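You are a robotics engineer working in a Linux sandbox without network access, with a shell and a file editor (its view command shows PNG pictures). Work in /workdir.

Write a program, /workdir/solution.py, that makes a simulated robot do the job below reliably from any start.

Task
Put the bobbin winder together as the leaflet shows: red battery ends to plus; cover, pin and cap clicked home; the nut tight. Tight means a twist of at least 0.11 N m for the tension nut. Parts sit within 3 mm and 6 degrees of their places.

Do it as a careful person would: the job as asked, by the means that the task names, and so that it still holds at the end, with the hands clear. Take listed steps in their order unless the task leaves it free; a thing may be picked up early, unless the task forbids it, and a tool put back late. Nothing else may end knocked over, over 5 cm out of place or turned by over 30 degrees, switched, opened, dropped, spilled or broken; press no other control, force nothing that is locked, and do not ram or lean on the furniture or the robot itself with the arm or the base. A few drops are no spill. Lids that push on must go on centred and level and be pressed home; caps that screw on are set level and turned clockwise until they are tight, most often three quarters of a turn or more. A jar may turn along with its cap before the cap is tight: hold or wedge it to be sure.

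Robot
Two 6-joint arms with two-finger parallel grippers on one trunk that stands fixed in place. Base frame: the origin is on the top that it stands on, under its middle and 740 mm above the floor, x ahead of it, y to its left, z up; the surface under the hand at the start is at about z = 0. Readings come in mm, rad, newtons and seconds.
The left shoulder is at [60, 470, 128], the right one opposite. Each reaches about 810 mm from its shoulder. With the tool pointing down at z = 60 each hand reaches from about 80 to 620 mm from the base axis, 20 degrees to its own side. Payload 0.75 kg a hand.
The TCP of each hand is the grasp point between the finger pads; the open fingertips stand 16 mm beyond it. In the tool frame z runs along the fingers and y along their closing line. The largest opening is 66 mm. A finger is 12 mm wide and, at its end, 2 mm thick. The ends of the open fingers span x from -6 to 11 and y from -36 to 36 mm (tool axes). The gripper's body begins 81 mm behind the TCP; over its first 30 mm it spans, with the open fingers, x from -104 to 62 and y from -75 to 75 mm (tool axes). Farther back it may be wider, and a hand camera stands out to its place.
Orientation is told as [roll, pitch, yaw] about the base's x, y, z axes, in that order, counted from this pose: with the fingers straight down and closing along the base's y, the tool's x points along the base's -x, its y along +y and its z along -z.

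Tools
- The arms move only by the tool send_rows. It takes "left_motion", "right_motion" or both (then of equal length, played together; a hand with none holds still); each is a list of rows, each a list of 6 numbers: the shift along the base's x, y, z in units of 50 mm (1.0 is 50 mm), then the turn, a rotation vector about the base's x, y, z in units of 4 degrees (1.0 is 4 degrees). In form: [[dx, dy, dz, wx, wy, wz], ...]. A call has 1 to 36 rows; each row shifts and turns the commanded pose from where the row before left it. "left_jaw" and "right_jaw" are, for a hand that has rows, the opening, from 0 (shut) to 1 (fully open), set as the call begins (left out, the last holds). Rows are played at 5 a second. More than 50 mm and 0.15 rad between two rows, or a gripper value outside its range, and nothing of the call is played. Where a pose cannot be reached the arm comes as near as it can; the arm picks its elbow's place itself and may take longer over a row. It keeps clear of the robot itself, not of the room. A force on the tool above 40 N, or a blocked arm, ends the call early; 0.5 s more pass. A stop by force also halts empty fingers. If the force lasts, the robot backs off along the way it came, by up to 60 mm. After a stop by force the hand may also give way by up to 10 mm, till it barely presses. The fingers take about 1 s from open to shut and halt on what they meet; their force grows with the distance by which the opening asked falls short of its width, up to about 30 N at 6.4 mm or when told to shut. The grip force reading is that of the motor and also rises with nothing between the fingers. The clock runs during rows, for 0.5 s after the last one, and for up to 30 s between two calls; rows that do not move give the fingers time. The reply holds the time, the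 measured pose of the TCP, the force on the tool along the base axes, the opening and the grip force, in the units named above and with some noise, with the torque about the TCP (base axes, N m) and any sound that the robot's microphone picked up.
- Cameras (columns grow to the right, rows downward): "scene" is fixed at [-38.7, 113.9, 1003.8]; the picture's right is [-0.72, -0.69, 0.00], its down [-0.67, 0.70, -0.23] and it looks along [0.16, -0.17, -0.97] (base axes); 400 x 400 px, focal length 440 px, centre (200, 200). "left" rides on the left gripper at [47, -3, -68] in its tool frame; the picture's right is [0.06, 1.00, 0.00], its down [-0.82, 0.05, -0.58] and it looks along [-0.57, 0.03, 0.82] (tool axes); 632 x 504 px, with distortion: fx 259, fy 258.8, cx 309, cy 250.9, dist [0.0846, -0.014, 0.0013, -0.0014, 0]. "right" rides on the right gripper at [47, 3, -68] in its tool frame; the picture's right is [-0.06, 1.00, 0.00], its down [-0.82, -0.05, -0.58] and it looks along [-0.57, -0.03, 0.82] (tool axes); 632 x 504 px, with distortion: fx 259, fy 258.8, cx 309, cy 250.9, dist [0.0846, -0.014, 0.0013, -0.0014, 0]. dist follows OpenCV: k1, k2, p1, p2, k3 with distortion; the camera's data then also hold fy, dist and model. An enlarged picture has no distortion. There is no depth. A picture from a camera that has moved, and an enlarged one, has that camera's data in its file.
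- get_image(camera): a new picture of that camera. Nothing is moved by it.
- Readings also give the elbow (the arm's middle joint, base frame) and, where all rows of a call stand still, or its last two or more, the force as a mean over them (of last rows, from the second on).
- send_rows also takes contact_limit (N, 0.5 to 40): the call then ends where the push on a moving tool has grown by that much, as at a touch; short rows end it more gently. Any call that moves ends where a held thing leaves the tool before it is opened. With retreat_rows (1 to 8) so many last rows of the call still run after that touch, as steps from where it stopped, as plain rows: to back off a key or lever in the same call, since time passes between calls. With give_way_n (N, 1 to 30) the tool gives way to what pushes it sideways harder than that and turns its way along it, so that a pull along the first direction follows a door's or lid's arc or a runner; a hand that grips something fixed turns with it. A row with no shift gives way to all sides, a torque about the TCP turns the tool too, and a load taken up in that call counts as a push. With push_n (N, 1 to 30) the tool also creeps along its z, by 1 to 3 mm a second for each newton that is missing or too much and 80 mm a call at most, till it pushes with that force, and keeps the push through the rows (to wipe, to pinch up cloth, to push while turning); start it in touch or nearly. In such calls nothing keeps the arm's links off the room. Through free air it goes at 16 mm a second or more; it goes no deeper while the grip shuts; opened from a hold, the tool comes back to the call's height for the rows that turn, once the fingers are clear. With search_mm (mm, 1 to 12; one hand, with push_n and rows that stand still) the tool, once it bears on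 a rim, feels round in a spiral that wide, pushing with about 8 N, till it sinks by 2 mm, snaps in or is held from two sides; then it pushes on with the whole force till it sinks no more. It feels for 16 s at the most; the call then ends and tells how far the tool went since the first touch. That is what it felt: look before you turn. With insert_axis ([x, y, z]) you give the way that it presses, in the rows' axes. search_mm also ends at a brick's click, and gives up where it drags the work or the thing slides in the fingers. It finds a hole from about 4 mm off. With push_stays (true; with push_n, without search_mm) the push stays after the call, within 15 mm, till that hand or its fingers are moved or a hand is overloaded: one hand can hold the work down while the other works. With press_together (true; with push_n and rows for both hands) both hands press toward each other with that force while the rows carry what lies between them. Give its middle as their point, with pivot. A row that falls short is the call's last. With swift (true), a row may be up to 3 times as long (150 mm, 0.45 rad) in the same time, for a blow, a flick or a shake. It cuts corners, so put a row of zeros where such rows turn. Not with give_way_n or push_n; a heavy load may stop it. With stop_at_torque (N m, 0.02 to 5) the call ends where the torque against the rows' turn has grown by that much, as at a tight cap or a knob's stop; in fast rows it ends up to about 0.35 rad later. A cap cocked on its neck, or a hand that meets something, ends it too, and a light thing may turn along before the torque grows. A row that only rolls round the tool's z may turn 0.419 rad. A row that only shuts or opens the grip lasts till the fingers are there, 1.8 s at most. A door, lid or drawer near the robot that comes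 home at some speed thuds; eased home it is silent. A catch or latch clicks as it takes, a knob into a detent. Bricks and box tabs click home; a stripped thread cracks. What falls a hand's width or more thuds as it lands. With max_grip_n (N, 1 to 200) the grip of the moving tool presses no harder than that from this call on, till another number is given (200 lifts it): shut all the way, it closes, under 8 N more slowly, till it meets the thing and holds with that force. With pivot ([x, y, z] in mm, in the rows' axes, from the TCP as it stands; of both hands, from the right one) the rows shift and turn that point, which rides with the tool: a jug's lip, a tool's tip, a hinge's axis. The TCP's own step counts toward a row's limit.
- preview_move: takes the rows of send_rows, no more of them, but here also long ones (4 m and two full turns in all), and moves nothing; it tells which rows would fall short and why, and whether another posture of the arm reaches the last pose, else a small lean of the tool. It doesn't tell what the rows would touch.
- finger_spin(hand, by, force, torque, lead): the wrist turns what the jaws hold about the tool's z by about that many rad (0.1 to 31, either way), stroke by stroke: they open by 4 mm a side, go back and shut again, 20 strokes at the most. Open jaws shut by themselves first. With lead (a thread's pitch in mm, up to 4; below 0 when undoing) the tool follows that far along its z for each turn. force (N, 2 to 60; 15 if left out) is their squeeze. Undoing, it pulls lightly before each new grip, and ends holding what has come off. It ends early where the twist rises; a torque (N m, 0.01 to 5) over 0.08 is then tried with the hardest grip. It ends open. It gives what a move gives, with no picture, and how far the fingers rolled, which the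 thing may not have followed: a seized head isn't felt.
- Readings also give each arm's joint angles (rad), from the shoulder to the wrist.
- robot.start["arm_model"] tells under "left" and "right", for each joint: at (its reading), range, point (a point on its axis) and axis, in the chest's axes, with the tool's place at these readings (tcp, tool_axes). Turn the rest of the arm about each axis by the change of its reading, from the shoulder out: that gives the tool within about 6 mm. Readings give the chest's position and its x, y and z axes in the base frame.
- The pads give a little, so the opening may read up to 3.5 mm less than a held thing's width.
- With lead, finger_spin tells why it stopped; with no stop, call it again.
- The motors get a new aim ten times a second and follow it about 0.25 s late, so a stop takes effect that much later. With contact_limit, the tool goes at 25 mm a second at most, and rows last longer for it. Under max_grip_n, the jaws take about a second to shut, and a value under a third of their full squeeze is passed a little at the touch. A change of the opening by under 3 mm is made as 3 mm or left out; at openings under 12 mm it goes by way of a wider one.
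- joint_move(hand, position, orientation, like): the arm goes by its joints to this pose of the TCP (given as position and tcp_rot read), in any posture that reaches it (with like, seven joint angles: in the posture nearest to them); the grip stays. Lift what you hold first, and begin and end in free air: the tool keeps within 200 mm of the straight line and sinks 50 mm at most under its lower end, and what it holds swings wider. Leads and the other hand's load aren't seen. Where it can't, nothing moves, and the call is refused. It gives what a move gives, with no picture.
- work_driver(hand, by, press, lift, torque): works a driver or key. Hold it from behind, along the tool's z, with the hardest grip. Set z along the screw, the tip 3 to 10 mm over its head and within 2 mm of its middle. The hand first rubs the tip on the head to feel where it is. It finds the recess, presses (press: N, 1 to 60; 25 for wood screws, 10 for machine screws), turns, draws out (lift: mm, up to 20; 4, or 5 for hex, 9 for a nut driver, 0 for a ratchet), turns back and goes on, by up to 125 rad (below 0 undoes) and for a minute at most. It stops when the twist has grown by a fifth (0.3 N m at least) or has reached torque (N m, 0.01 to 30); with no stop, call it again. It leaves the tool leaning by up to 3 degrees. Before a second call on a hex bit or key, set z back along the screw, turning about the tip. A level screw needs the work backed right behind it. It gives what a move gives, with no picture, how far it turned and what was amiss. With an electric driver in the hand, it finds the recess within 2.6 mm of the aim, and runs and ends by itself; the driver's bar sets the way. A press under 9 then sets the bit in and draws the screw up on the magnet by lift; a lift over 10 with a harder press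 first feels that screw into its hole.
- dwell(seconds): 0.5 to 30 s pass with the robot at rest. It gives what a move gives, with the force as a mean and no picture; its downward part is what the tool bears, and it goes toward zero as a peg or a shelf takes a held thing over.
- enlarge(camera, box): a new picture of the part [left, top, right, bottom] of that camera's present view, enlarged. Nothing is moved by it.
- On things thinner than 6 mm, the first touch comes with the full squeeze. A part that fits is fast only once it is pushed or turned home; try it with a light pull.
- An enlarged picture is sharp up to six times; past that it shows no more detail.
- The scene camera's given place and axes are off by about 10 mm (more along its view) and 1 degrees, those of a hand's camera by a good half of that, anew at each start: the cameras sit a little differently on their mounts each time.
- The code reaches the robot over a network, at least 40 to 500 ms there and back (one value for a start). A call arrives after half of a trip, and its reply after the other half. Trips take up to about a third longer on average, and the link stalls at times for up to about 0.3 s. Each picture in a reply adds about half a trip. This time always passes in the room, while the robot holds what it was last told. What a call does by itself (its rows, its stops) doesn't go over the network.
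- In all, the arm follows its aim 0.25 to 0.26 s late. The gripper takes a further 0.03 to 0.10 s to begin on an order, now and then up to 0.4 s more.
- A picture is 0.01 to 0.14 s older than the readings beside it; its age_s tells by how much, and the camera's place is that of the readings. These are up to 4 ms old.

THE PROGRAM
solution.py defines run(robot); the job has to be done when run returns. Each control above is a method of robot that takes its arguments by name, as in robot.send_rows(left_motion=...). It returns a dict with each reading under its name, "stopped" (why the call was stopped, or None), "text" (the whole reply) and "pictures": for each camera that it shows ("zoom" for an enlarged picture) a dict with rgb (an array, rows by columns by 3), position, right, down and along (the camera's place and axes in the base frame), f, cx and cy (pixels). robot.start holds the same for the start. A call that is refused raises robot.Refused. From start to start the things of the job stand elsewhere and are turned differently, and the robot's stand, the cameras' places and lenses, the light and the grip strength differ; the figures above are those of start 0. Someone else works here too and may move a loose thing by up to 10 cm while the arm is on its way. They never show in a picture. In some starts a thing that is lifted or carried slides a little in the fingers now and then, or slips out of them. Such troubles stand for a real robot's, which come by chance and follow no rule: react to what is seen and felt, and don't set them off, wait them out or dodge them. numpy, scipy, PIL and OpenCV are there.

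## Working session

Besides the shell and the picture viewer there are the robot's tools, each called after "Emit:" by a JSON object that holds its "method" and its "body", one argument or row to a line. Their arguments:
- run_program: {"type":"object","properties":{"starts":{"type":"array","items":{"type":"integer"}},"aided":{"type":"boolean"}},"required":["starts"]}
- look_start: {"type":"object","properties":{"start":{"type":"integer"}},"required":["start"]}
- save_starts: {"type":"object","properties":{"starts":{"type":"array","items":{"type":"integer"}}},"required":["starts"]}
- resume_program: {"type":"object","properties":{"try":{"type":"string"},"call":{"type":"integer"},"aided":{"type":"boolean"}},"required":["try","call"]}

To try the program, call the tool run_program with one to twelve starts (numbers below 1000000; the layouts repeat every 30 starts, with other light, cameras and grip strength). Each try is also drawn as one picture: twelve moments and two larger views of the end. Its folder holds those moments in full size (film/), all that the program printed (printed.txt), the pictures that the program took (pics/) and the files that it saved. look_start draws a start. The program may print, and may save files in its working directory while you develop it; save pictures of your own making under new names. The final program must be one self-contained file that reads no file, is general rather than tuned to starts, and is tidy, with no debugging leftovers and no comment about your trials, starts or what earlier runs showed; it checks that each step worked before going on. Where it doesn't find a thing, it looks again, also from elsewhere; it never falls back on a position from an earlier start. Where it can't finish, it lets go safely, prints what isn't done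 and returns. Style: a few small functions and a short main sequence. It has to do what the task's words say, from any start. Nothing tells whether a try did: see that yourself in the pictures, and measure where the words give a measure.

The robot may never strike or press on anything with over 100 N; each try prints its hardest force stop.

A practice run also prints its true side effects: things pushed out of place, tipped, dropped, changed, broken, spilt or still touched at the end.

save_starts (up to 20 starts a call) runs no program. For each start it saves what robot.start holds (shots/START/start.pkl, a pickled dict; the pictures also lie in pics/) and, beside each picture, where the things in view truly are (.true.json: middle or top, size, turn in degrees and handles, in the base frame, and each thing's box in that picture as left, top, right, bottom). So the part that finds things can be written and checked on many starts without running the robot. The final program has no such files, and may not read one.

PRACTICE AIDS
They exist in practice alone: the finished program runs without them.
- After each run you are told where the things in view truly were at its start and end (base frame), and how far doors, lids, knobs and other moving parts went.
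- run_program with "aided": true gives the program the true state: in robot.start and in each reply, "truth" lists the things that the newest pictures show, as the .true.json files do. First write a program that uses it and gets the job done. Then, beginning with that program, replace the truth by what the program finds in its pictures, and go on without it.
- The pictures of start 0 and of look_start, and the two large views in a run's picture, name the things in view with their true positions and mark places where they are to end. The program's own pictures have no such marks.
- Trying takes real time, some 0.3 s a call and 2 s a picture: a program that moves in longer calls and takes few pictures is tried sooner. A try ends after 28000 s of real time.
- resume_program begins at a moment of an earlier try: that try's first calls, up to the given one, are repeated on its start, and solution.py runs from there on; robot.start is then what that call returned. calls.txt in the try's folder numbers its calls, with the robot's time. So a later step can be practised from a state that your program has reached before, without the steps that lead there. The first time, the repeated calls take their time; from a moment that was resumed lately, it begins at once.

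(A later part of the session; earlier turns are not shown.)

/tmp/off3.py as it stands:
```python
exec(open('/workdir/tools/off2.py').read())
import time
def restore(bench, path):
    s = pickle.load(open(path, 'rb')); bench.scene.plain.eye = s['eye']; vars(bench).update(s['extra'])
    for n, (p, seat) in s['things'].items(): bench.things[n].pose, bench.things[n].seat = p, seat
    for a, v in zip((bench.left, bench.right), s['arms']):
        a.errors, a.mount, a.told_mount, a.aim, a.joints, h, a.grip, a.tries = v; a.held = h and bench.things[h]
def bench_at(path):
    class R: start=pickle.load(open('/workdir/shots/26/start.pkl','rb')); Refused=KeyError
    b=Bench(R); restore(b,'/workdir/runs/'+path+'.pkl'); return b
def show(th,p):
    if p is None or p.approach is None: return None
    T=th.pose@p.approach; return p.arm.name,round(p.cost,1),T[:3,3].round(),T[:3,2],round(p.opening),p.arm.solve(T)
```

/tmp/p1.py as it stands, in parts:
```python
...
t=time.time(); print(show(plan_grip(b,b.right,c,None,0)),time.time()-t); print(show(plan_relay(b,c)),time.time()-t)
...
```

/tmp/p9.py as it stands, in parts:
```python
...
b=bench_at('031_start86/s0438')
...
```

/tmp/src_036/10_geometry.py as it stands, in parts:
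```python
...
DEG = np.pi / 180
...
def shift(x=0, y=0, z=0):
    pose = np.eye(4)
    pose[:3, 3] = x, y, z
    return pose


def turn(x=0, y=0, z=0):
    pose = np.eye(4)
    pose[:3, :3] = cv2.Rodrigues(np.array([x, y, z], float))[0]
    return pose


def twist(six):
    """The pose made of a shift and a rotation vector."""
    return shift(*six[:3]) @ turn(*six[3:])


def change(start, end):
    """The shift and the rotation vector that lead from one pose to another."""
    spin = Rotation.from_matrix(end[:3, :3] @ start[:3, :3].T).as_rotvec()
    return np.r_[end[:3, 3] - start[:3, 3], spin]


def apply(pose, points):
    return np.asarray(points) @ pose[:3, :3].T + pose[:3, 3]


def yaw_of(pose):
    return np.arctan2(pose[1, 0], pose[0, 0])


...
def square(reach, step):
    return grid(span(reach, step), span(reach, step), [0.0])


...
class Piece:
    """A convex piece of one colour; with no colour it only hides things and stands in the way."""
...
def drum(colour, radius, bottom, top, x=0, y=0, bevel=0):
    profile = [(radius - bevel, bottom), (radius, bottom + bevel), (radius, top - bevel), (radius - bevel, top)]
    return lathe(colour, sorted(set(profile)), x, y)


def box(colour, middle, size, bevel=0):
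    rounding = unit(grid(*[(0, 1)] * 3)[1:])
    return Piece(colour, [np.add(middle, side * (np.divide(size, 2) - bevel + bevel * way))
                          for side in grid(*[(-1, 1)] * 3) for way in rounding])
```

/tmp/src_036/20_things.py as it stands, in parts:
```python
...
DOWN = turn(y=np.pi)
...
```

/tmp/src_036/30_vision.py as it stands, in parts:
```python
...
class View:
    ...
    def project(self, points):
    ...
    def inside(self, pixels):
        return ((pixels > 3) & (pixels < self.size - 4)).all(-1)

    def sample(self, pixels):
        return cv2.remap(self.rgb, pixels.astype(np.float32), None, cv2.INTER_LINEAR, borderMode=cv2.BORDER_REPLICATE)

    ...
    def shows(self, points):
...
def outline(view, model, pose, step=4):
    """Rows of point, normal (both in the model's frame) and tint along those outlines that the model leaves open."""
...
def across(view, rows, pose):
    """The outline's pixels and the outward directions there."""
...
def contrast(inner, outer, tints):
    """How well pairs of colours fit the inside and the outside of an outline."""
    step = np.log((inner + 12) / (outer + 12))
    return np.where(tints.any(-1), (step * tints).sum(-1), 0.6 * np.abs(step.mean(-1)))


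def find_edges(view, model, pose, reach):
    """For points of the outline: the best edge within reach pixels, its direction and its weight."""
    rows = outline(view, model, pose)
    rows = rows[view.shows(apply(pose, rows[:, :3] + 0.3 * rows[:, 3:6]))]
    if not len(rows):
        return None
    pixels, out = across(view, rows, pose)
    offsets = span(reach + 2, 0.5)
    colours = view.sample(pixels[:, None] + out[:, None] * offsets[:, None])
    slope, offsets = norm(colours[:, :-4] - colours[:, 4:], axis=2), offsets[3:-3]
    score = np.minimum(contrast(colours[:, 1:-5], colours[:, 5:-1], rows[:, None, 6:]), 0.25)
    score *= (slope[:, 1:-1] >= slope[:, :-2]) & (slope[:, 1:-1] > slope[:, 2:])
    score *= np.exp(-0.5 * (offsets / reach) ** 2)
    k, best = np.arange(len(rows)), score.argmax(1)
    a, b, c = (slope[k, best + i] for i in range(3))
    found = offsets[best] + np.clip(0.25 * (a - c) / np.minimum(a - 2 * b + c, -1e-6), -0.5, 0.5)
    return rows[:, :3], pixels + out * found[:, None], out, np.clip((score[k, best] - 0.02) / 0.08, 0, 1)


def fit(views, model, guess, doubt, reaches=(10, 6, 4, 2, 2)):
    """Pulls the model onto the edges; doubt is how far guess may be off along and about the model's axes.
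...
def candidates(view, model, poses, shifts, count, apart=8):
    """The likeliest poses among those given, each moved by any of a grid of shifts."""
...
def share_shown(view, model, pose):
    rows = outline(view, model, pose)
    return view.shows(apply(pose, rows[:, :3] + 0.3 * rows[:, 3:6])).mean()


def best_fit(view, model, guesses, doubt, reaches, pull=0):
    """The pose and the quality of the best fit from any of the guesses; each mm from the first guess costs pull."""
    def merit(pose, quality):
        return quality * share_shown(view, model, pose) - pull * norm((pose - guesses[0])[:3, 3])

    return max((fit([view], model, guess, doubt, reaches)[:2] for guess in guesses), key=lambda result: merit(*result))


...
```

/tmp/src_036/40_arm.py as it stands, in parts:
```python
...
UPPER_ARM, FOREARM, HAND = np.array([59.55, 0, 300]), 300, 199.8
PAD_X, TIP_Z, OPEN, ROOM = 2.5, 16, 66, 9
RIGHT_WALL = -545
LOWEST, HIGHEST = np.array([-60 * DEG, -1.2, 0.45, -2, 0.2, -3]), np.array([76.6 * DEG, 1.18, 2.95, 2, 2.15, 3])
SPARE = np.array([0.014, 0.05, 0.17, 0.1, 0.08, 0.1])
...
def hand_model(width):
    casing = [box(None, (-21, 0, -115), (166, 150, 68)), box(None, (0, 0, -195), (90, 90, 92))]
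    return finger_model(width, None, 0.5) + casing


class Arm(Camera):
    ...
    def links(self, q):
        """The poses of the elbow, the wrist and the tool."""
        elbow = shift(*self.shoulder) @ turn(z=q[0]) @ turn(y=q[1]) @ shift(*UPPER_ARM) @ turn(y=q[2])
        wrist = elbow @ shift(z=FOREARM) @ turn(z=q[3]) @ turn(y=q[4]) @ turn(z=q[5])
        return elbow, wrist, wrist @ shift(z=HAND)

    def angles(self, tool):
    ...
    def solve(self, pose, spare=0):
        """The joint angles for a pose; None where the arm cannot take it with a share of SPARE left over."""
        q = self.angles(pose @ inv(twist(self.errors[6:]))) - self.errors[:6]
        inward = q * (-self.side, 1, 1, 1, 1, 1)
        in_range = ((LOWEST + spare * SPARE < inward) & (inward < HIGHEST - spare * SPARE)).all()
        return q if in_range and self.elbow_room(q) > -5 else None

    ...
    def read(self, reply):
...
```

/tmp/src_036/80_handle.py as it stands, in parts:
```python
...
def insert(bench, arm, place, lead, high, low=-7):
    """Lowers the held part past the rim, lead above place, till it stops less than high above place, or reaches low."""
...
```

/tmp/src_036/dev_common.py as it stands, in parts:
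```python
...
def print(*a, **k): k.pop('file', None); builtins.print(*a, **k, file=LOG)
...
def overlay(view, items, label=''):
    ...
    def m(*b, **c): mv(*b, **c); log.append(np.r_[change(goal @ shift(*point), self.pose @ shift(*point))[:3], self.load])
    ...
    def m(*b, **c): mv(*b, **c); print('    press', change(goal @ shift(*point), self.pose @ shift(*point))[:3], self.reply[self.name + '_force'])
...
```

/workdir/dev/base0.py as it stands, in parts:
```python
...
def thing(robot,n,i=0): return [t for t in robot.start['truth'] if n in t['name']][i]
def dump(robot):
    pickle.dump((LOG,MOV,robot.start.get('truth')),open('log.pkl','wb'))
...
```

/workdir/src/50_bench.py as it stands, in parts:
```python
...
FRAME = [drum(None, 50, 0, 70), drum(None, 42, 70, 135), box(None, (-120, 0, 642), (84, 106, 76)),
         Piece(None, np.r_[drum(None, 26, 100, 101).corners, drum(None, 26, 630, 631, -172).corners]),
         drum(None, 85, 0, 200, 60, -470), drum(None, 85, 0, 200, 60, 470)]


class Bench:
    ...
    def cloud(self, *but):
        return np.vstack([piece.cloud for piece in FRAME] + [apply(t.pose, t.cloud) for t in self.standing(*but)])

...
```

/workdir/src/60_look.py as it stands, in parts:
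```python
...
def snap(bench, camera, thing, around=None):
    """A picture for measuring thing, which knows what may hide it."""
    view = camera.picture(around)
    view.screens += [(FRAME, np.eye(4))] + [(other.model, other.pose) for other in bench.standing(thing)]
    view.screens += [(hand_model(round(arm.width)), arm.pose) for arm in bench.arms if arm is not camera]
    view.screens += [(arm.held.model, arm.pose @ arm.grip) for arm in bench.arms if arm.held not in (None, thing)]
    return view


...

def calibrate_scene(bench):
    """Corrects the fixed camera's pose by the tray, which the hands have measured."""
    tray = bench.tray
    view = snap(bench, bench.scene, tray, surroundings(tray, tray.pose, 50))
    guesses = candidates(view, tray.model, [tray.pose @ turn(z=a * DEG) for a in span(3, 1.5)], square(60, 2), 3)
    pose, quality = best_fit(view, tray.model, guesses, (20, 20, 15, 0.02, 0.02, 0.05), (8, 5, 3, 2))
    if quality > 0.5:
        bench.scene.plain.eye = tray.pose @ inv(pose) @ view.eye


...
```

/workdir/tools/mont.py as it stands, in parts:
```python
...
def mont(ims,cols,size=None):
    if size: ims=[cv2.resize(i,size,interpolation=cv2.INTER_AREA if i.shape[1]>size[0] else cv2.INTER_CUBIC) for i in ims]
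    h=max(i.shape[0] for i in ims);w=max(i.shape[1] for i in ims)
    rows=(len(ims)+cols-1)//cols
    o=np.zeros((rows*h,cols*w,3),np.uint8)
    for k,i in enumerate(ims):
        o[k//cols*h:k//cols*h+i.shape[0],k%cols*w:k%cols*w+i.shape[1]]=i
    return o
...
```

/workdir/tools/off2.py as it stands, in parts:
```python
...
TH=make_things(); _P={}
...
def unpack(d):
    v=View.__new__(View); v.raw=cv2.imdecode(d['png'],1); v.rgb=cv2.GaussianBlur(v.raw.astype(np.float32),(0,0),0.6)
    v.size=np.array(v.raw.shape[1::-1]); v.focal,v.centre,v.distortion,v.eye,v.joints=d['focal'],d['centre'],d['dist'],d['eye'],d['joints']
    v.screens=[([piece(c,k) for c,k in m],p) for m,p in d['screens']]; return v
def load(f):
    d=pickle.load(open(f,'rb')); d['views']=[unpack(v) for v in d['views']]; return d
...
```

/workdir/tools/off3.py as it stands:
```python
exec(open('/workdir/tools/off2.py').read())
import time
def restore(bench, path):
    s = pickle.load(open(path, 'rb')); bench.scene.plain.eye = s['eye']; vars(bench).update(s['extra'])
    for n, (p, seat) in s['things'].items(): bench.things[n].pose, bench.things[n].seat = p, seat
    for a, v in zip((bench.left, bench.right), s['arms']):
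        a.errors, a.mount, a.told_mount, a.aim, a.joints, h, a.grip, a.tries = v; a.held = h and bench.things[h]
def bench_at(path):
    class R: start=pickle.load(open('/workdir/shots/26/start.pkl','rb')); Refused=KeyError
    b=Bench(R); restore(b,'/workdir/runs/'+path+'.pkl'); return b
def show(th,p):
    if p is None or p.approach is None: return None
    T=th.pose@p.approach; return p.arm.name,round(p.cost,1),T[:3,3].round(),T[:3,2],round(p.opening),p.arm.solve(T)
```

```bash
cd /workdir; grep -n "links(" src/*.py | cut -c1-170; cat /tmp/lf.py; for r in 031_start85 032_start62 033_start79; do grep search_large runs/$r/log.txt | cut -c1-170; done; cat > /tmp/p12.py <<'EOF'
exec(open('/workdir/tools/off3.py').read())
ims=[]
LIMB=[drum("black",30,0,300)]
for run in '036_start98 032_start62 031_start85 033_start79'.split():
    ss=sorted(glob.glob(f'/workdir/runs/{run}/s0*.pkl')); b=bench_at(ss[0][14:-4])
    for f in sorted(glob.glob(f'/workdir/runs/{run}/t*.pkl'))[:40]:
        d=pickle.load(open(f,'rb'))
        if d['around'] is not None or d['cam']!='scene': continue
        v=unpack(d['view']); v.screens=[]
        items=[(t.model,t.pose,(255,0,255)) for t in (b.body,b.tray,b.leaflet)]
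        for a in b.arms:
            q=a.solve(shift(330, 400 * a.side, 210) @ turn(z=-0.3 * a.side) @ DOWN)
            items+=[(LIMB,shift(*a.shoulder)@turn(z=q[0])@turn(y=q[1]),(0,255,0)),(LIMB,a.links(q)[0],(0,255,0))]
        items+=[([Piece("black",p.corners) for p in FRAME],np.eye(4),(0,200,255))]
        ims.append(cv2.resize(overlay(v,items,run+f[-8:-4]),(480,480)))
        if len(ims)%2==0: break
cv2.imwrite('/tmp/m.png',mont(ims[:12],4))
EOF
python /tmp/p12.py
```

```text
src/40_arm.py:49:    def links(self, q):
src/40_arm.py:65:        return self.links(q + self.errors[:6])[2] @ twist(self.errors[6:])
src/40_arm.py:94:        reach = norm(self.links(q)[1][:2, 3] - self.shoulder[:2])
src/40_arm.py:106:            step = change(self.links(a)[2], self.links(b)[2])
src/40_arm.py:206:        tool = self.links(self.aim)[2]
src/dev_t4.py:4:        print(tag, ((arm.aim - arm.joints) * 1000).round(1), change(arm.links(arm.joints)[2], arm.links(arm.aim)[2])[:3] @ R, np.array(arm.reply['left_for
exec(open('/workdir/tools/off2.py').read())
import json,re
def truth(n):
    T={}
    for f in glob.glob(f'shots/{n%30}/pics/*.true.json'):
        j=json.load(open(f)); 
        for t in (j if isinstance(j,list) else j.get('things',j.get('truth'))): T[t['name']]=t
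    return T
o=[]
for run in sorted(glob.glob('runs/03[0-36]_start*')):
    n=int(run.split('start')[1]); T=truth(n); ss=sorted(glob.glob(run+'/s0*.pkl'))
    if not ss: continue
    s=pickle.load(open(ss[0],'rb'))['things']; L=[t for k,t in T.items() if 'leaflet' in k]; tr=[t for k,t in T.items() if 'tray' in k]
    who=[l.split()[1] for l in open(run+'/log.txt') if l.startswith('search_large') and "('leaflet', [" in l][-1]
    if not L or not tr: o.append(f'{n}:?'); continue
    d=s['leaflet'][0][:2,3]-L[0]['centre'][:2]-(s['tray'][0][:2,3]-tr[0]['centre'][:2])
    o.append(f"{n}{who[0]}({d[0]:.0f},{d[1]:.0f})")
print(' '.join(o))
search_large scene [('body', None), ('tray', [202.0, -177.0, 0.0]), ('leaflet', [480.0, -35.0, 0.0])] t=10 cpu=10 call=11
search_large right [('body', None)] t=23 cpu=14 call=14
search_large right [('body', None)] t=33 cpu=19 call=17
search_large right [('body', None)] t=49 cpu=23 call=21
search_large right [('body', None)] t=58 cpu=28 call=24
search_large left [('body', [192.0, 143.0, 0.0])] t=72 cpu=32 call=29
search_large scene [('body', [192.0, 139.0, 0.0]), ('leaflet', [477.0, -49.0, 0.0])] t=166 cpu=48 call=73
search_large scene [('body', None), ('tray', [254.0, -105.0, 0.0]), ('leaflet', [538.0, 31.0, 0.0])] t=14 cpu=9 call=11
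search_large right [('body', [255.0, 173.0, 0.0])] t=28 cpu=14 call=14
search_large scene [('body', None), ('leaflet', [573.0, -17.0, 0.0])] t=135 cpu=30 call=61
search_large right [('body', [265.0, 179.0, 0.0])] t=148 cpu=34 call=64
search_large scene [('body', [208.0, 150.0, 0.0]), ('tray', [207.0, -143.0, 0.0]), ('leaflet', None)] t=13 cpu=12 call=11
search_large right [('leaflet', [522.0, 327.0, 0.0])] t=29 cpu=13 call=14
search_large scene [('body', [184.0, 149.0, 0.0]), ('leaflet', [465.0, 60.0, 0.0])] t=123 cpu=30 call=58
```

View /tmp/m.png

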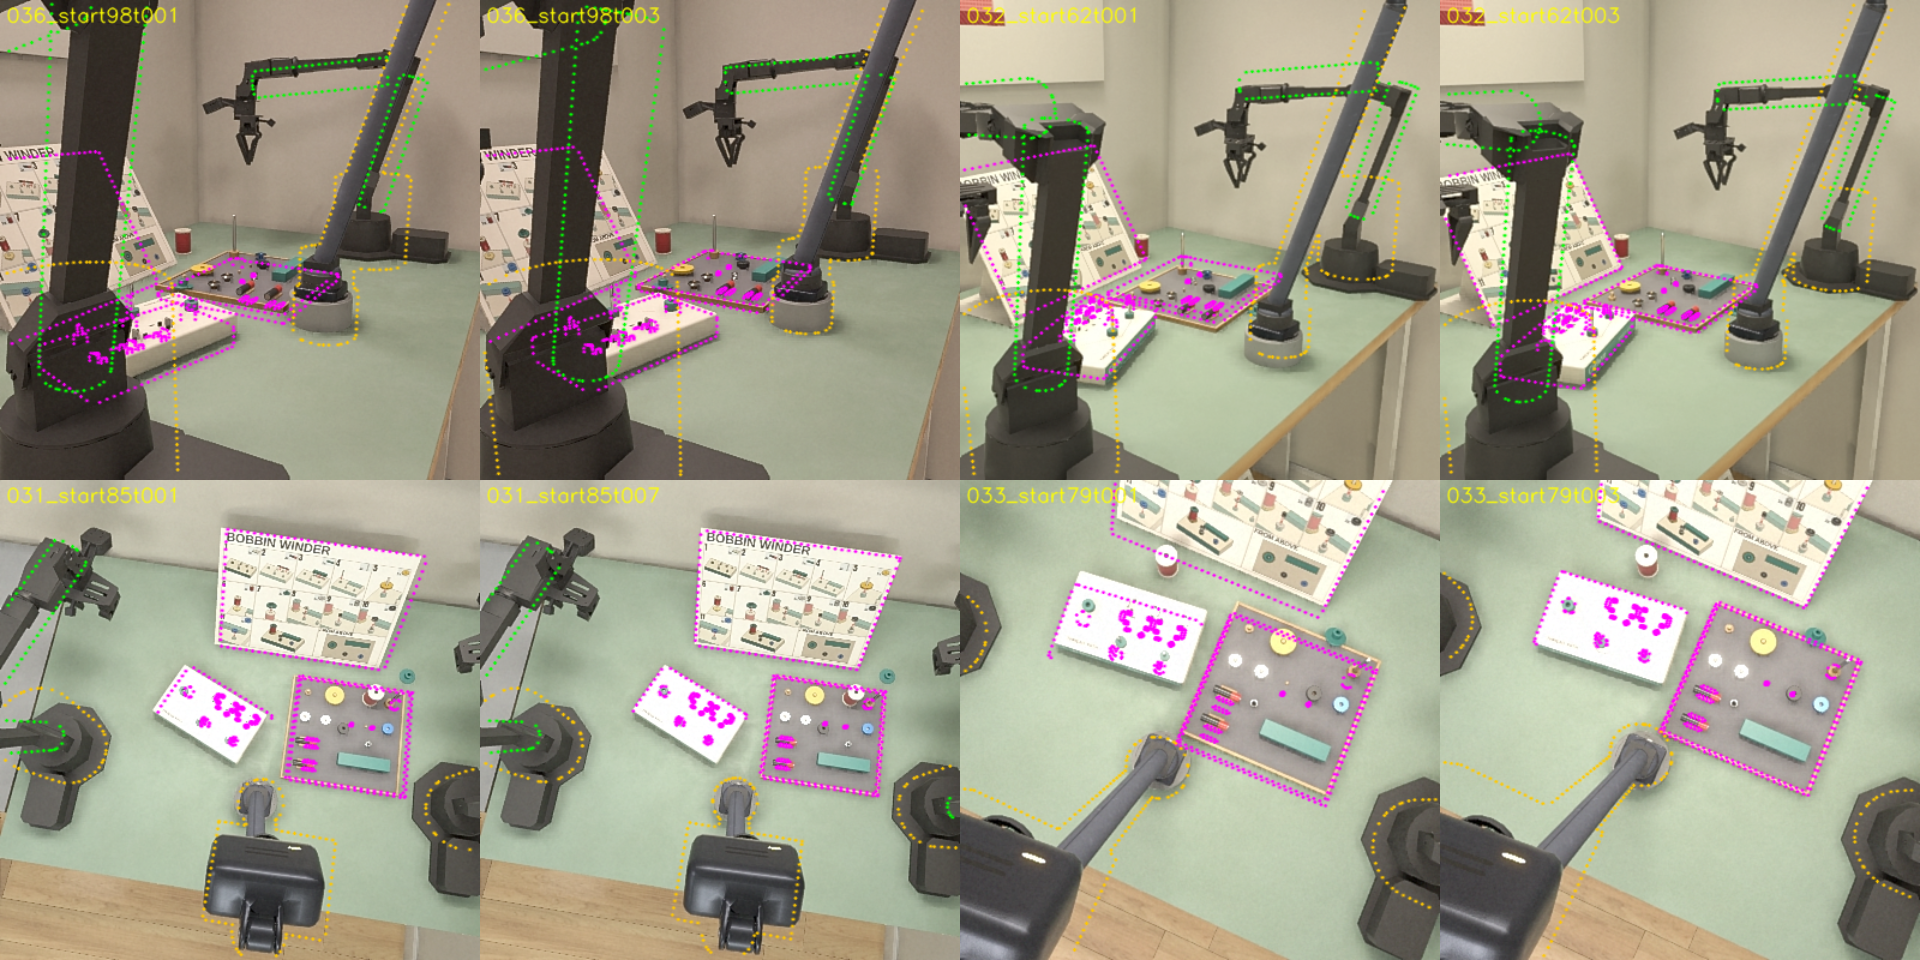

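```bash
cd /workdir; cat > /tmp/p13.py <<'EOF'
exec(open('/workdir/tools/off2.py').read())
import json
def truth(n):
    T={}
    for f in glob.glob(f'/workdir/shots/{n%30}/pics/*.true.json'):
        j=json.load(open(f)); 
        for t in (j if isinstance(j,list) else j.get('things',j.get('truth'))): T[t['name']]=t
    return T
tray,body,leaf=TH['tray'],TH['body'],TH['leaflet']
res=[]
for run in sorted(glob.glob('/workdir/runs/03[0-36]_start*')):
    n=int(run.split('start')[1])
    k=[l for l in open(run+'/log.txt') if 'calibrate_scene' in l]
    if not k: continue
    d=load(run+'/f'+k[0].split('[')[1][:3]+'.pkl'); v=d['views'][0]; m=dict(d['marks']); told=v.eye.copy()
    w=[pickle.load(open(f,'rb')) for f in sorted(glob.glob(run+'/t*.pkl'))[:1]][0]; w=unpack(w['view'])
    T=truth(n); L=[t for k,t in T.items() if 'leaflet' in k][0]; tr=[t for k,t in T.items() if 'tray' in k][0]
    S=pickle.load(open(sorted(glob.glob(run+'/s0*.pkl'))[0],'rb'))['things']
    Ltrue=shift(*(np.array(L['centre'][:2])+m['tray'][:2,3]-tr['centre'][:2]))@turn(z=yaw_of(S['leaflet'][0]))
    pose,q,H=fit([v],tray.model,d['pose'],(20,20,15,.02,.02,.05),(3,2))
    row=[]
    for scale in (None,1,4,16,64):
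        if scale is None: P=d['pose']
        else:
            lever=np.eye(6); lever[:3,3:]=np.cross(np.eye(3),apply(inv(m['tray']),told[:3,3]))
            spread=lever@np.diag(np.repeat([10,DEG],3)**2)@lever.T
            P=m['tray']@twist(spread@inv(spread+scale*inv(H))@change(np.eye(4),inv(m['tray'])@pose))
        eye=m['tray']@inv(P)@told; w.eye=eye; c=change(told,eye)
        o=[norm(c[:3]),norm(c[3:])/DEG]
        for th,G in ((body,m['body']),(leaf,Ltrue),(tray,m['tray'])):
            p,qq,_=fit([w],th.model,G,(20,20,.5,.002,.002,.1),(8,5,3,2)); o.append(norm((p-G)[:2,3]) if qq>.45 else np.nan)
        row.append(o)
    res.append(row)
    if told[2,3]<830: print(n,told[:3,3].round(),*np.array(row).round(1))
res=np.array(res); print(np.nanmedian(res,0)); print(np.nanpercentile(res,90,0)); print(np.nanmax(res,0))
EOF
time python /tmp/p13.py
```

```text
46 [-564.  779.  820.] [6.6 1.1 0.4 8.2 2.6] [8.1 1.1 0.6 8.3 2.5] [6.8 1.1 0.3 8.2 2.4] [5.5 1.1 0.2 8.  2.5] [4.8 1.1 0.3 8.  2.4]
53 [-109. -372.  789.] [24.8  1.   6.2  6.3  1.8] [23.7  0.9  6.1  6.4  1.8] [20.5  0.7  5.8  6.6  2. ] [15.5  0.5  5.1  6.9  2.1] [11.1  0.4  4.5  7.   1.3]
54 [-219.  544.  585.] [12.4  0.4  5.8 13.   1.6] [12.3  0.4  5.8 13.   1.6] [12.2  0.4  5.8 13.1  1.6] [11.7  0.4  5.7 13.2  1.5] [10.   0.4  5.5 13.5  1.1]
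62 [-494.  928.  493.] [16.3  1.2  3.3 18.2  3.3] [17.2  1.2  3.  17.   3.2] [10.8  1.1  3.5 18.2  3.4] [ 6.5  1.   5.6 19.3  3.6] [ 4.7  0.9  6.3 21.2  3.3]
64 [-326.  348.  710.] [16.6  1.2  5.6  6.1  0.8] [15.6  1.2  5.8  6.   0.9] [12.6  1.1  6.2  5.9  0.9] [7.5 1.  6.8 5.4 0.9] [3.7 0.8 6.4 4.3 1. ]
66 [-195.  643.  385.] [ 9.2  0.6  2.9 13.3  2.4] [ 9.4  0.6  2.9 13.2  2.4] [ 9.1  0.6  2.8 13.3  2.4] [ 8.4  0.7  2.6 13.4  2.2] [ 7.1  0.7  2.  13.6  1.9]
84 [-245.  540.  564.] [15.   0.7  3.8 12.   1.3] [14.7  0.7  3.8 12.   1.3] [13.4  0.7  3.8 12.   1.3] [10.8  0.6  3.6 12.4  1.2] [ 7.6  0.5  3.2 12.6  1. ]
89 [-331.  552.  812.] [23.1  0.7  1.3  7.6  1.9] [21.3  0.7  1.4  7.2  1.7] [17.6  0.8  1.6  6.2  1.9] [12.8  0.8  2.2  5.2  2. ] [7.7 0.8 3.3 4.9 2.2]
97 [-179.  493.  822.] [10.5  1.   2.1  3.5  1.1] [10.2  1.   2.1  3.4  1.1] [9.5 1.  2.1 3.4 1.1] [7.9 0.9 2.  3.2 1. ] [5.9 0.9 1.7 3.3 1. ]
98 [-270.  779.  342.] [53.5  2.6 11.3  4.3  2.4] [32.2  1.9  9.3  4.8  1.7] [17.5  1.4  5.6 11.3  1.6] [ 8.8  1.   3.4 13.5  1.1] [ 5.9  0.8  2.8 11.5  0.7]
[[15.97  1.06  1.75  4.73  1.02]
 [14.84  1.06  1.77  4.64  1.02]
 [12.57  1.    1.93  4.79  1.02]
 [ 9.83  0.92  1.95  4.4   1.05]
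 [ 7.15  0.83  1.98  3.71  1.  ]]
[[25.18  1.59  5.45  8.27  1.86]
 [23.59  1.54  5.47  8.31  1.79]
 [20.59  1.46  5.41  8.58  1.86]
 [15.81  1.45  5.13  8.48  1.86]
 [14.03  1.36  4.84  8.35  1.71]]
[[53.48  2.65 11.27 18.16  3.3 ]
 [33.58  2.05  9.29 17.    3.18]
 [30.13  1.99  6.21 18.17  3.43]
 [26.86  1.9   6.78 19.26  3.57]
 [23.05  1.75  6.45 21.17  3.33]]
real	0m31.872s
user	0m31.036s
sys	0m0.160s
```

```bash
cd /workdir; cat > /tmp/e3.py <<'EOF'
import sys; sys.path.insert(0,'/workdir/tools'); from sub import *
sub('50_bench.py','''         Piece(None, np.r_[drum(None, 26, 100, 101).corners, drum(None, 26, 630, 631, -172).corners]),
         drum(None, 85, 0, 200, 60, -470), drum(None, 85, 0, 200, 60, 470)]
''','''         Piece(None, np.r_[drum(None, 26, 100, 101).corners, drum(None, 26, 630, 631, -172).corners]),
         *(drum(None, *size, 60, y) for size in ((98, 0, 75), (55, 75, 170)) for y in (-470, 470))]
''')
sub('40_arm.py','''        """The poses of the elbow, the wrist and the tool."""
        elbow = shift(*self.shoulder) @ turn(z=q[0]) @ turn(y=q[1]) @ shift(*UPPER_ARM) @ turn(y=q[2])
        wrist = elbow @ shift(z=FOREARM) @ turn(z=q[3]) @ turn(y=q[4]) @ turn(z=q[5])
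        return elbow, wrist, wrist @ shift(z=HAND)
''','''        """The poses of the shoulder, the elbow, the wrist and the tool."""
        shoulder = shift(*self.shoulder) @ turn(z=q[0]) @ turn(y=q[1])
        elbow = shoulder @ shift(*UPPER_ARM) @ turn(y=q[2])
        wrist = elbow @ shift(z=FOREARM) @ turn(z=q[3]) @ turn(y=q[4]) @ turn(z=q[5])
        return shoulder, elbow, wrist, wrist @ shift(z=HAND)

    def shapes(self):
        """The upper arm, the forearm and the hand, each as a model with its pose."""
        return [(LIMB, pose) for pose in self.links(self.joints)[:2]] + [(hand_model(round(self.width)), self.pose)]
''')
sub('40_arm.py','self.links(q + self.errors[:6])[2]','self.links(q + self.errors[:6])[-1]')
sub('40_arm.py','self.links(q)[1][:2, 3]','self.links(q)[2][:2, 3]')
sub('40_arm.py','change(self.links(a)[2], self.links(b)[2])','change(self.links(a)[-1], self.links(b)[-1])')
sub('40_arm.py','self.links(self.aim)[2]','self.links(self.aim)[-1]')
sub('40_arm.py','''RIGHT_WALL = -545
''','''LIMB, RIGHT_WALL = [drum(None, 30, 0, 330)], -545
''')
sub('60_look.py','''    view.screens += [(hand_model(round(arm.width)), arm.pose) for arm in bench.arms if arm is not camera]
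''','''    view.screens += [shape for arm in bench.arms if arm is not camera for shape in arm.shapes()]
''')
EOF
python /tmp/e3.py; cat > /tmp/mkset.py <<'EOF'
exec(open('/workdir/tools/off3.py').read())
import json
def truth(n):
    T={}
    for f in glob.glob(f'/workdir/shots/{n%30}/pics/*.true.json'):
        j=json.load(open(f)); 
        for t in (j if isinstance(j,list) else j.get('things',j.get('truth'))): T[t['name']]=t
    return T
out=[]
for run in sorted(glob.glob('/workdir/runs/03[0-36]_start*')):
    n=int(run.split('start')[1]); ss=sorted(glob.glob(run+'/s0*.pkl'))
    if not ss: continue
    k=[l for l in open(run+'/log.txt') if 'calibrate_scene' in l]
    m=dict(pickle.load(open(run+'/f'+k[0].split('[')[1][:3]+'.pkl','rb'))['marks']); S=pickle.load(open(ss[0],'rb'))['things']
    T=truth(n); L=[t for k,t in T.items() if 'leaflet' in k][0]; tr=[t for k,t in T.items() if 'tray' in k][0]
    true=dict(body=S['body'][0],tray=m['tray'],leaflet=shift(*(np.array(L['centre'][:2])+m['tray'][:2,3]-tr['centre'][:2]))@turn(z=yaw_of(S['leaflet'][0])))
    cnt=0
    for f in sorted(glob.glob(run+'/t*.pkl'))[:24]:
        d=pickle.load(open(f,'rb'))
        if d['around'] is not None: break
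        out.append(dict(f=f,cam=d['cam'],true=true,n=n))
pickle.dump(out,open('/tmp/large_set.pkl','wb')); import collections; print(collections.Counter(o['cam'] for o in out))
EOF
python /tmp/mkset.py; ls runs/030_start46 | grep -c "^t"
```

```text
Counter({'scene': 124, 'right': 13, 'left': 5})
44
```

```bash
cd /workdir; cat > /tmp/p14.py <<'EOF'
exec(open('/workdir/tools/off3.py').read())
import random,os
cv2.setNumThreads(1)
variant=sys.argv[1]
S=pickle.load(open('/tmp/large_set.pkl','rb')); random.seed(1)
true={o['n']:(o['true'],os.path.dirname(o['f'])) for o in S}
hard=[o for o in S if o['cam']!='scene' or o['n'] in (98,62,85,79,66,54,84,64,46,53,89,96)]
for n,(t,run) in true.items():
    fs=[l.split('[')[1][:3] for l in open(run+'/log.txt') if '] sight' in l]
    hard.append(dict(f=f'{run}/f{random.choice(fs[2:])}.pkl',cam='sight',true=t,n=n))
b=bench_at('036_start96/s0088')
for a in b.arms: a.joints=a.solve(shift(330, 400 * a.side, 210) @ turn(z=-0.3 * a.side) @ DOWN)
def view_of(o):
    d=pickle.load(open(o['f'],'rb')); v=unpack(d['view'] if 'view' in d else d['views'][0])
    own=v.screens[:1] if o['cam']!='scene' else []
    limbs=[s for a in b.arms for s in a.shapes()] if o['cam']=='scene' else []
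    v.screens=own+[(FRAME,np.eye(4))]+limbs
    v.open=np.ones(v.rgb.shape[:2],np.float32)
    if 'mask' in variant:
        for model,pose in own+limbs:
            for p in model:
                P=apply(pose,p.cloud); P=P[(P-v.eye[:3,3])@v.eye[:3,2]>10]
                if len(P): cv2.fillConvexPoly(v.open,cv2.convexHull(v.project(P).astype(np.int32)),0)
        v.open=cv2.erode(v.open,np.ones((7,7)))
    return v
def sweep(view, model, pose, shifts, gap, count=60):
    rows = outline(view, model, pose, max(2, min(12, 2 * view.scale(pose[:3, 3]))))
    rows = rows[np.linspace(0, len(rows) - 1, min(count, len(rows))).astype(int)]
    points, out = apply(pose, rows[:, :3]), across(view, rows, pose)[1] * max(1.2, gap * view.scale(pose[:3, 3]))
    pixels = view.project(points + shifts[:, None])
    score = contrast(view.sample(pixels - out), view.sample(pixels + out), rows[:, 6:])
    return (np.clip(score, -0.2, 0.25) * view.inside(pixels)*cv2.remap(view.open,pixels.astype(np.float32),None,cv2.INTER_NEAREST)).mean(1)
def large(view,thing):
    rough = [box("grey", (0, 0, 6), (280, 260, 12))] if thing is b.tray else thing.model[:4]
    yaws = range(0, 360, 6) if thing is b.body else range(-130, -49, 4)
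    guesses = candidates(view, rough, [shift(330) @ turn(z=a * DEG) for a in yaws], square(330, 8), 8)
    if guesses := [guess for guess in guesses if view.shows(apply(guess, thing.cloud[::20])).mean() > 0.4]:
        reaches = np.maximum(np.array([15, 9, 5, 2]) * view.scale(guesses[0][:3, 3]), (6, 4, 3, 2))
        pose, quality = best_fit(view, thing.model, guesses, (20, 20, 5, 0.02, 0.02, 0.1), reaches)
        return pose,quality
    return None,0
R=[]
for o in hard:
    v=view_of(o)
    for name in ('body','tray','leaflet'):
        th=b.things[name]; T=o['true'][name]; p,q=large(v,th)
        R.append(dict(f=o['f'][14:],cam=o['cam'],name=name,q=q,pose=p,err=None if p is None else (norm((p-T)[:2,3]),abs(change(p,T)[5])/DEG),s=0 if p is None else share_shown(v,th.model,p),strue=share_shown(v,th.model,T)))
pickle.dump(R,open(f'/tmp/large_{variant}.pkl','wb'))
EOF
cat > /tmp/p15.py <<'EOF'
import pickle,sys,collections
for var in sys.argv[1:]:
    R=pickle.load(open(f'/tmp/large_{var}.pkl','rb')); C=collections.Counter(); print('==',var)
    for r in R:
        good=r['err'] is not None and r['err'][0]<(75 if r['f'].endswith(('t001.pkl','t002.pkl')) else 35) and r['err'][1]<12
        k='hit' if r['q']>.48 and good else 'FALSE' if r['q']>.48 else 'miss' if r['strue']>.5 else 'hidden'
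        C[r['cam']=='scene',r['name'],k]+=1
        if k=='FALSE' or (r['cam']=='scene' and k!='hit'): print(k,r['f'],r['cam'],r['name'],'q %.2f s %.2f strue %.2f'%(r['q'],r['s'],r['strue']),r['err'] and [round(x) for x in r['err']])
    for k in sorted(C): print(k,C[k])
EOF
(OMP_NUM_THREADS=1 python /tmp/p14.py plain & OMP_NUM_THREADS=1 python /tmp/p14.py mask; wait); python /tmp/p15.py plain mask
```

```text
Traceback (most recent call last):
  File "/tmp/p14.py", line 46, in <module>
    th=b.things[name]; T=o['true'][name]; p,q=large(v,th)
                                              ~~~~~^^^^^^
  File "/tmp/p14.py", line 36, in large
    guesses = candidates(view, rough, [shift(330) @ turn(z=a * DEG) for a in yaws], square(330, 8), 8)
  File "<string>", line 405, in candidates
  File "/tmp/p14.py", line 31, in sweep
    score = contrast(view.sample(pixels - out), view.sample(pixels + out), rows[:, 6:])
                     ~~~~~~~~~~~^^^^^^^^^^^^^^
  File "<string>", line 280, in sample
cv2.error: OpenCV(4.12.0) /io/opencv/modules/imgproc/src/imgwarp.cpp:1703: error: (-215:Assertion failed) !_map1.empty() in function 'remap'

Traceback (most recent call last):
  File "/tmp/p14.py", line 46, in <module>
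    th=b.things[name]; T=o['true'][name]; p,q=large(v,th)
                                              ~~~~~^^^^^^
  File "/tmp/p14.py", line 36, in large
    guesses = candidates(view, rough, [shift(330) @ turn(z=a * DEG) for a in yaws], square(330, 8), 8)
  File "<string>", line 405, in candidates
  File "/tmp/p14.py", line 31, in sweep
    score = contrast(view.sample(pixels - out), view.sample(pixels + out), rows[:, 6:])
                     ~~~~~~~~~~~^^^^^^^^^^^^^^
  File "<string>", line 280, in sample
cv2.error: OpenCV(4.12.0) /io/opencv/modules/imgproc/src/imgwarp.cpp:1703: error: (-215:Assertion failed) !_map1.empty() in function 'remap'

Traceback (most recent call last):
  File "/tmp/p15.py", line 3, in <module>
    R=pickle.load(open(f'/tmp/large_{var}.pkl','rb')); C=collections.Counter(); print('==',var)
                  ~~~~^^^^^^^^^^^^^^^^^^^^^^^^^^^^^^
FileNotFoundError: [Errno 2] No such file or directory: '/tmp/large_plain.pkl'
```

```bash
cd /workdir; diff -r /tmp/src_036 src | grep -c '^[<>]'; grep -n "LIMB\|astride\|shines" src/*.py | cut -c1-140; cat > /tmp/e4.py <<'EOF'
import sys; sys.path.insert(0,'/workdir/tools'); from sub import *
sub('30_vision.py','''    rows = rows[np.linspace(0, len(rows) - 1, min(count, len(rows))).astype(int)]
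''','''    if not len(rows):
        return np.zeros(len(shifts))
    rows = rows[np.linspace(0, len(rows) - 1, min(count, len(rows))).astype(int)]
''')
sub('30_vision.py','''    return view.shows(apply(pose, rows[:, :3] + 0.3 * rows[:, 3:6])).mean()
''','''    return view.shows(apply(pose, rows[:, :3] + 0.3 * rows[:, 3:6])).sum() / max(len(rows), 1)
''')
EOF
python /tmp/e4.py; python - <<'EOF'
s=open('/tmp/p14.py').read()
s=s.replace("    rows = rows[np.linspace(0, len(rows) - 1, min(count","    if not len(rows): return np.zeros(len(shifts))\n    rows = rows[np.linspace(0, len(rows) - 1, min(count")
open('/tmp/p14.py','w').write(s)
EOF
(OMP_NUM_THREADS=1 timeout 560 python /tmp/p14.py plain & OMP_NUM_THREADS=1 timeout 560 python /tmp/p14.py mask; wait); python /tmp/p15.py plain mask
```

```text
37
src/40_arm.py:7:LIMB, RIGHT_WALL = [drum(None, 30, 0, 330)], -545
src/40_arm.py:58:        return [(LIMB, pose) for pose in self.links(self.joints)[:2]] + [(hand_model(round(self.width)), self.pose)]
src/60_look.py:147:    shines = np.percentile(inner, 90) > 1.15 * np.median(outer)
src/60_look.py:148:    return shines or thing.model[0].colour != "metal" or pose[2, 3] > DECK - 2
src/70_plan.py:50:    astride = floor.max() < bench.floor(tips.mean(0)[None])[0]
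src/70_plan.py:51:    if astride or (tips[:, 2] < floor - (9 if arm.held else 1.1)).any():Traceback (most recent call last):
  File "/tmp/p15.py", line 3, in <module>
    R=pickle.load(open(f'/tmp/large_{var}.pkl','rb')); C=collections.Counter(); print('==',var)
                  ~~~~^^^^^^^^^^^^^^^^^^^^^^^^^^^^^^
FileNotFoundError: [Errno 2] No such file or directory: '/tmp/large_plain.pkl'
```

```bash
cd /workdir; sed -i 's/^pickle.dump(R,open/pickle.dump(R,open/; s/^    v=view_of(o)$/    v=view_of(o); pickle.dump(R,open(f"\/tmp\/large_{variant}.pkl","wb"))/' /tmp/p14.py; (OMP_NUM_THREADS=1 python /tmp/p14.py plain & OMP_NUM_THREADS=1 python /tmp/p14.py mask; wait); python /tmp/p15.py plain mask
```

```text
Still running in the background as job /tmp/bash_jobs.1000/5d50e1246591 (pid 12195).
```

```bash
cat /tmp/bash_jobs.1000/5d50e1246591/stdout; tail -5 /tmp/bash_jobs.1000/5d50e1246591/stderr
```

```text
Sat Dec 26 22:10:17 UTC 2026
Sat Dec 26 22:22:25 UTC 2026
== plain
miss 031_start85/t001.pkl scene body q 0.48 s 1.00 strue 1.00 [13, 0]
FALSE 031_start85/t003.pkl right leaflet q 0.62 s 0.31 strue 0.00 [342, 1]
FALSE 031_start85/t006.pkl left leaflet q 0.50 s 0.57 strue 0.33 [243, 29]
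miss 032_start62/t001.pkl scene body q 0.31 s 0.97 strue 0.79 [418, 29]
hidden 032_start66/t002.pkl scene leaflet q 0.30 s 0.93 strue 0.42 [254, 43]
miss 033_start79/t001.pkl scene leaflet q 0.30 s 1.00 strue 0.51 [325, 5]
FALSE 033_start79/t002.pkl right leaflet q 0.58 s 0.54 strue 0.32 [276, 38]
FALSE 036_start98/t001.pkl scene leaflet q 0.54 s 0.54 strue 0.35 [381, 41]
hidden 036_start98/t003.pkl scene body q 0.34 s 0.77 strue 0.29 [61, 178]
FALSE 036_start98/t003.pkl scene tray q 0.49 s 0.65 strue 0.84 [43, 9]
FALSE 036_start98/t009.pkl left leaflet q 0.63 s 0.38 strue 0.25 [78, 0]
hidden 036_start98/t012.pkl scene body q 0.32 s 0.81 strue 0.29 [179, 91]
miss 036_start98/t012.pkl scene tray q 0.45 s 0.65 strue 0.84 [44, 9]
hidden 036_start98/t013.pkl scene body q 0.27 s 0.68 strue 0.29 [86, 2]
miss 036_start98/t013.pkl scene tray q 0.40 s 0.90 strue 0.84 [89, 8]
FALSE 030_start50/f006.pkl sight leaflet q 0.94 s 0.19 strue 0.08 [243, 50]
FALSE 030_start51/f012.pkl sight leaflet q 0.52 s 0.58 strue 0.35 [293, 40]
FALSE 033_start84/f005.pkl sight leaflet q 0.70 s 0.26 strue 0.28 [154, 1]
FALSE 036_start97/f009.pkl sight body q 0.92 s 0.71 strue 0.60 [39, 8]
(False, 'body', 'FALSE') 1
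(False, 'body', 'hidden') 49
(False, 'body', 'hit') 21
(False, 'body', 'miss') 7
(False, 'leaflet', 'FALSE') 7
(False, 'leaflet', 'hidden') 69
(False, 'leaflet', 'hit') 2
(False, 'tray', 'hidden') 25
(False, 'tray', 'hit') 51
(False, 'tray', 'miss') 2
(True, 'body', 'hidden') 3
(True, 'body', 'hit') 21
(True, 'body', 'miss') 2
(True, 'leaflet', 'FALSE') 1
(True, 'leaflet', 'hidden') 1
(True, 'leaflet', 'hit') 23
(True, 'leaflet', 'miss') 1
(True, 'tray', 'FALSE') 1
(True, 'tray', 'hit') 23
(True, 'tray', 'miss') 2
== mask
miss 031_start85/t001.pkl scene body q 0.48 s 1.00 strue 1.00 [13, 0]
FALSE 031_start85/t006.pkl left leaflet q 0.50 s 0.57 strue 0.33 [243, 29]
miss 032_start62/t001.pkl scene body q 0.30 s 0.94 strue 0.79 [287, 14]
miss 033_start79/t001.pkl scene leaflet q 0.30 s 1.00 strue 0.51 [325, 5]
FALSE 033_start79/t002.pkl right leaflet q 0.57 s 0.54 strue 0.32 [276, 38]
hidden 036_start98/t001.pkl scene leaflet q 0.46 s 0.60 strue 0.35 [282, 42]
FALSE 036_start98/t002.pkl right leaflet q 0.82 s 0.50 strue 0.33 [231, 31]
hidden 036_start98/t003.pkl scene body q 0.31 s 0.72 strue 0.29 [98, 3]
FALSE 036_start98/t003.pkl scene tray q 0.49 s 0.65 strue 0.84 [43, 9]
hidden 036_start98/t003.pkl scene leaflet q 0.24 s 0.56 strue 0.31 [167, 42]
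FALSE 036_start98/t004.pkl right leaflet q 0.54 s 0.53 strue 0.33 [296, 38]
FALSE 036_start98/t005.pkl right leaflet q 0.50 s 0.50 strue 0.00 [371, 14]
FALSE 036_start98/t009.pkl left leaflet q 0.64 s 0.38 strue 0.25 [78, 0]
hidden 036_start98/t012.pkl scene body q 0.26 s 1.00 strue 0.29 [407, 167]
miss 036_start98/t012.pkl scene tray q 0.45 s 0.65 strue 0.84 [44, 9]
hidden 036_start98/t012.pkl scene leaflet q 0.34 s 0.65 strue 0.31 [228, 14]
hidden 036_start98/t013.pkl scene body q 0.31 s 0.72 strue 0.29 [99, 3]
FALSE 036_start98/t013.pkl scene tray q 0.48 s 0.66 strue 0.84 [40, 5]
hidden 036_start98/t013.pkl scene leaflet q 0.30 s 0.65 strue 0.31 [229, 15]
FALSE 036_start98/t014.pkl right leaflet q 0.53 s 0.55 strue 0.33 [296, 37]
FALSE 030_start49/f009.pkl sight leaflet q 0.60 s 0.46 strue 0.37 [261, 39]
FALSE 030_start50/f006.pkl sight leaflet q 0.97 s 0.21 strue 0.08 [239, 49]
FALSE 030_start51/f012.pkl sight leaflet q 0.52 s 0.58 strue 0.35 [293, 40]
FALSE 031_start76/f014.pkl sight leaflet q 0.63 s 0.23 strue 0.14 [226, 29]
FALSE 031_start80/f006.pkl sight leaflet q 1.00 s 0.13 strue 0.04 [254, 52]
FALSE 031_start85/f010.pkl sight leaflet q 0.65 s 0.31 strue 0.30 [125, 1]
FALSE 036_start101/f009.pkl sight leaflet q 0.49 s 0.34 strue 0.39 [111, 19]
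FALSE 036_start104/f006.pkl sight leaflet q 0.53 s 0.22 strue 0.07 [287, 46]
FALSE 036_start97/f009.pkl sight body q 0.92 s 0.71 strue 0.60 [39, 8]
FALSE 036_start99/f014.pkl sight leaflet q 0.64 s 0.23 strue 0.17 [239, 40]
(False, 'body', 'FALSE') 1
(False, 'body', 'hidden') 49
(False, 'body', 'hit') 21
(False, 'body', 'miss') 7
(False, 'leaflet', 'FALSE') 16
(False, 'leaflet', 'hidden') 59
(False, 'leaflet', 'hit') 3
(False, 'tray', 'hidden') 26
(False, 'tray', 'hit') 49
(False, 'tray', 'miss') 3
(True, 'body', 'hidden') 3
(True, 'body', 'hit') 21
(True, 'body', 'miss') 2
(True, 'leaflet', 'hidden') 4
(True, 'leaflet', 'hit') 21
(True, 'leaflet', 'miss') 1
(True, 'tray', 'FALSE') 2
(True, 'tray', 'hit') 23
(True, 'tray', 'miss') 1
```

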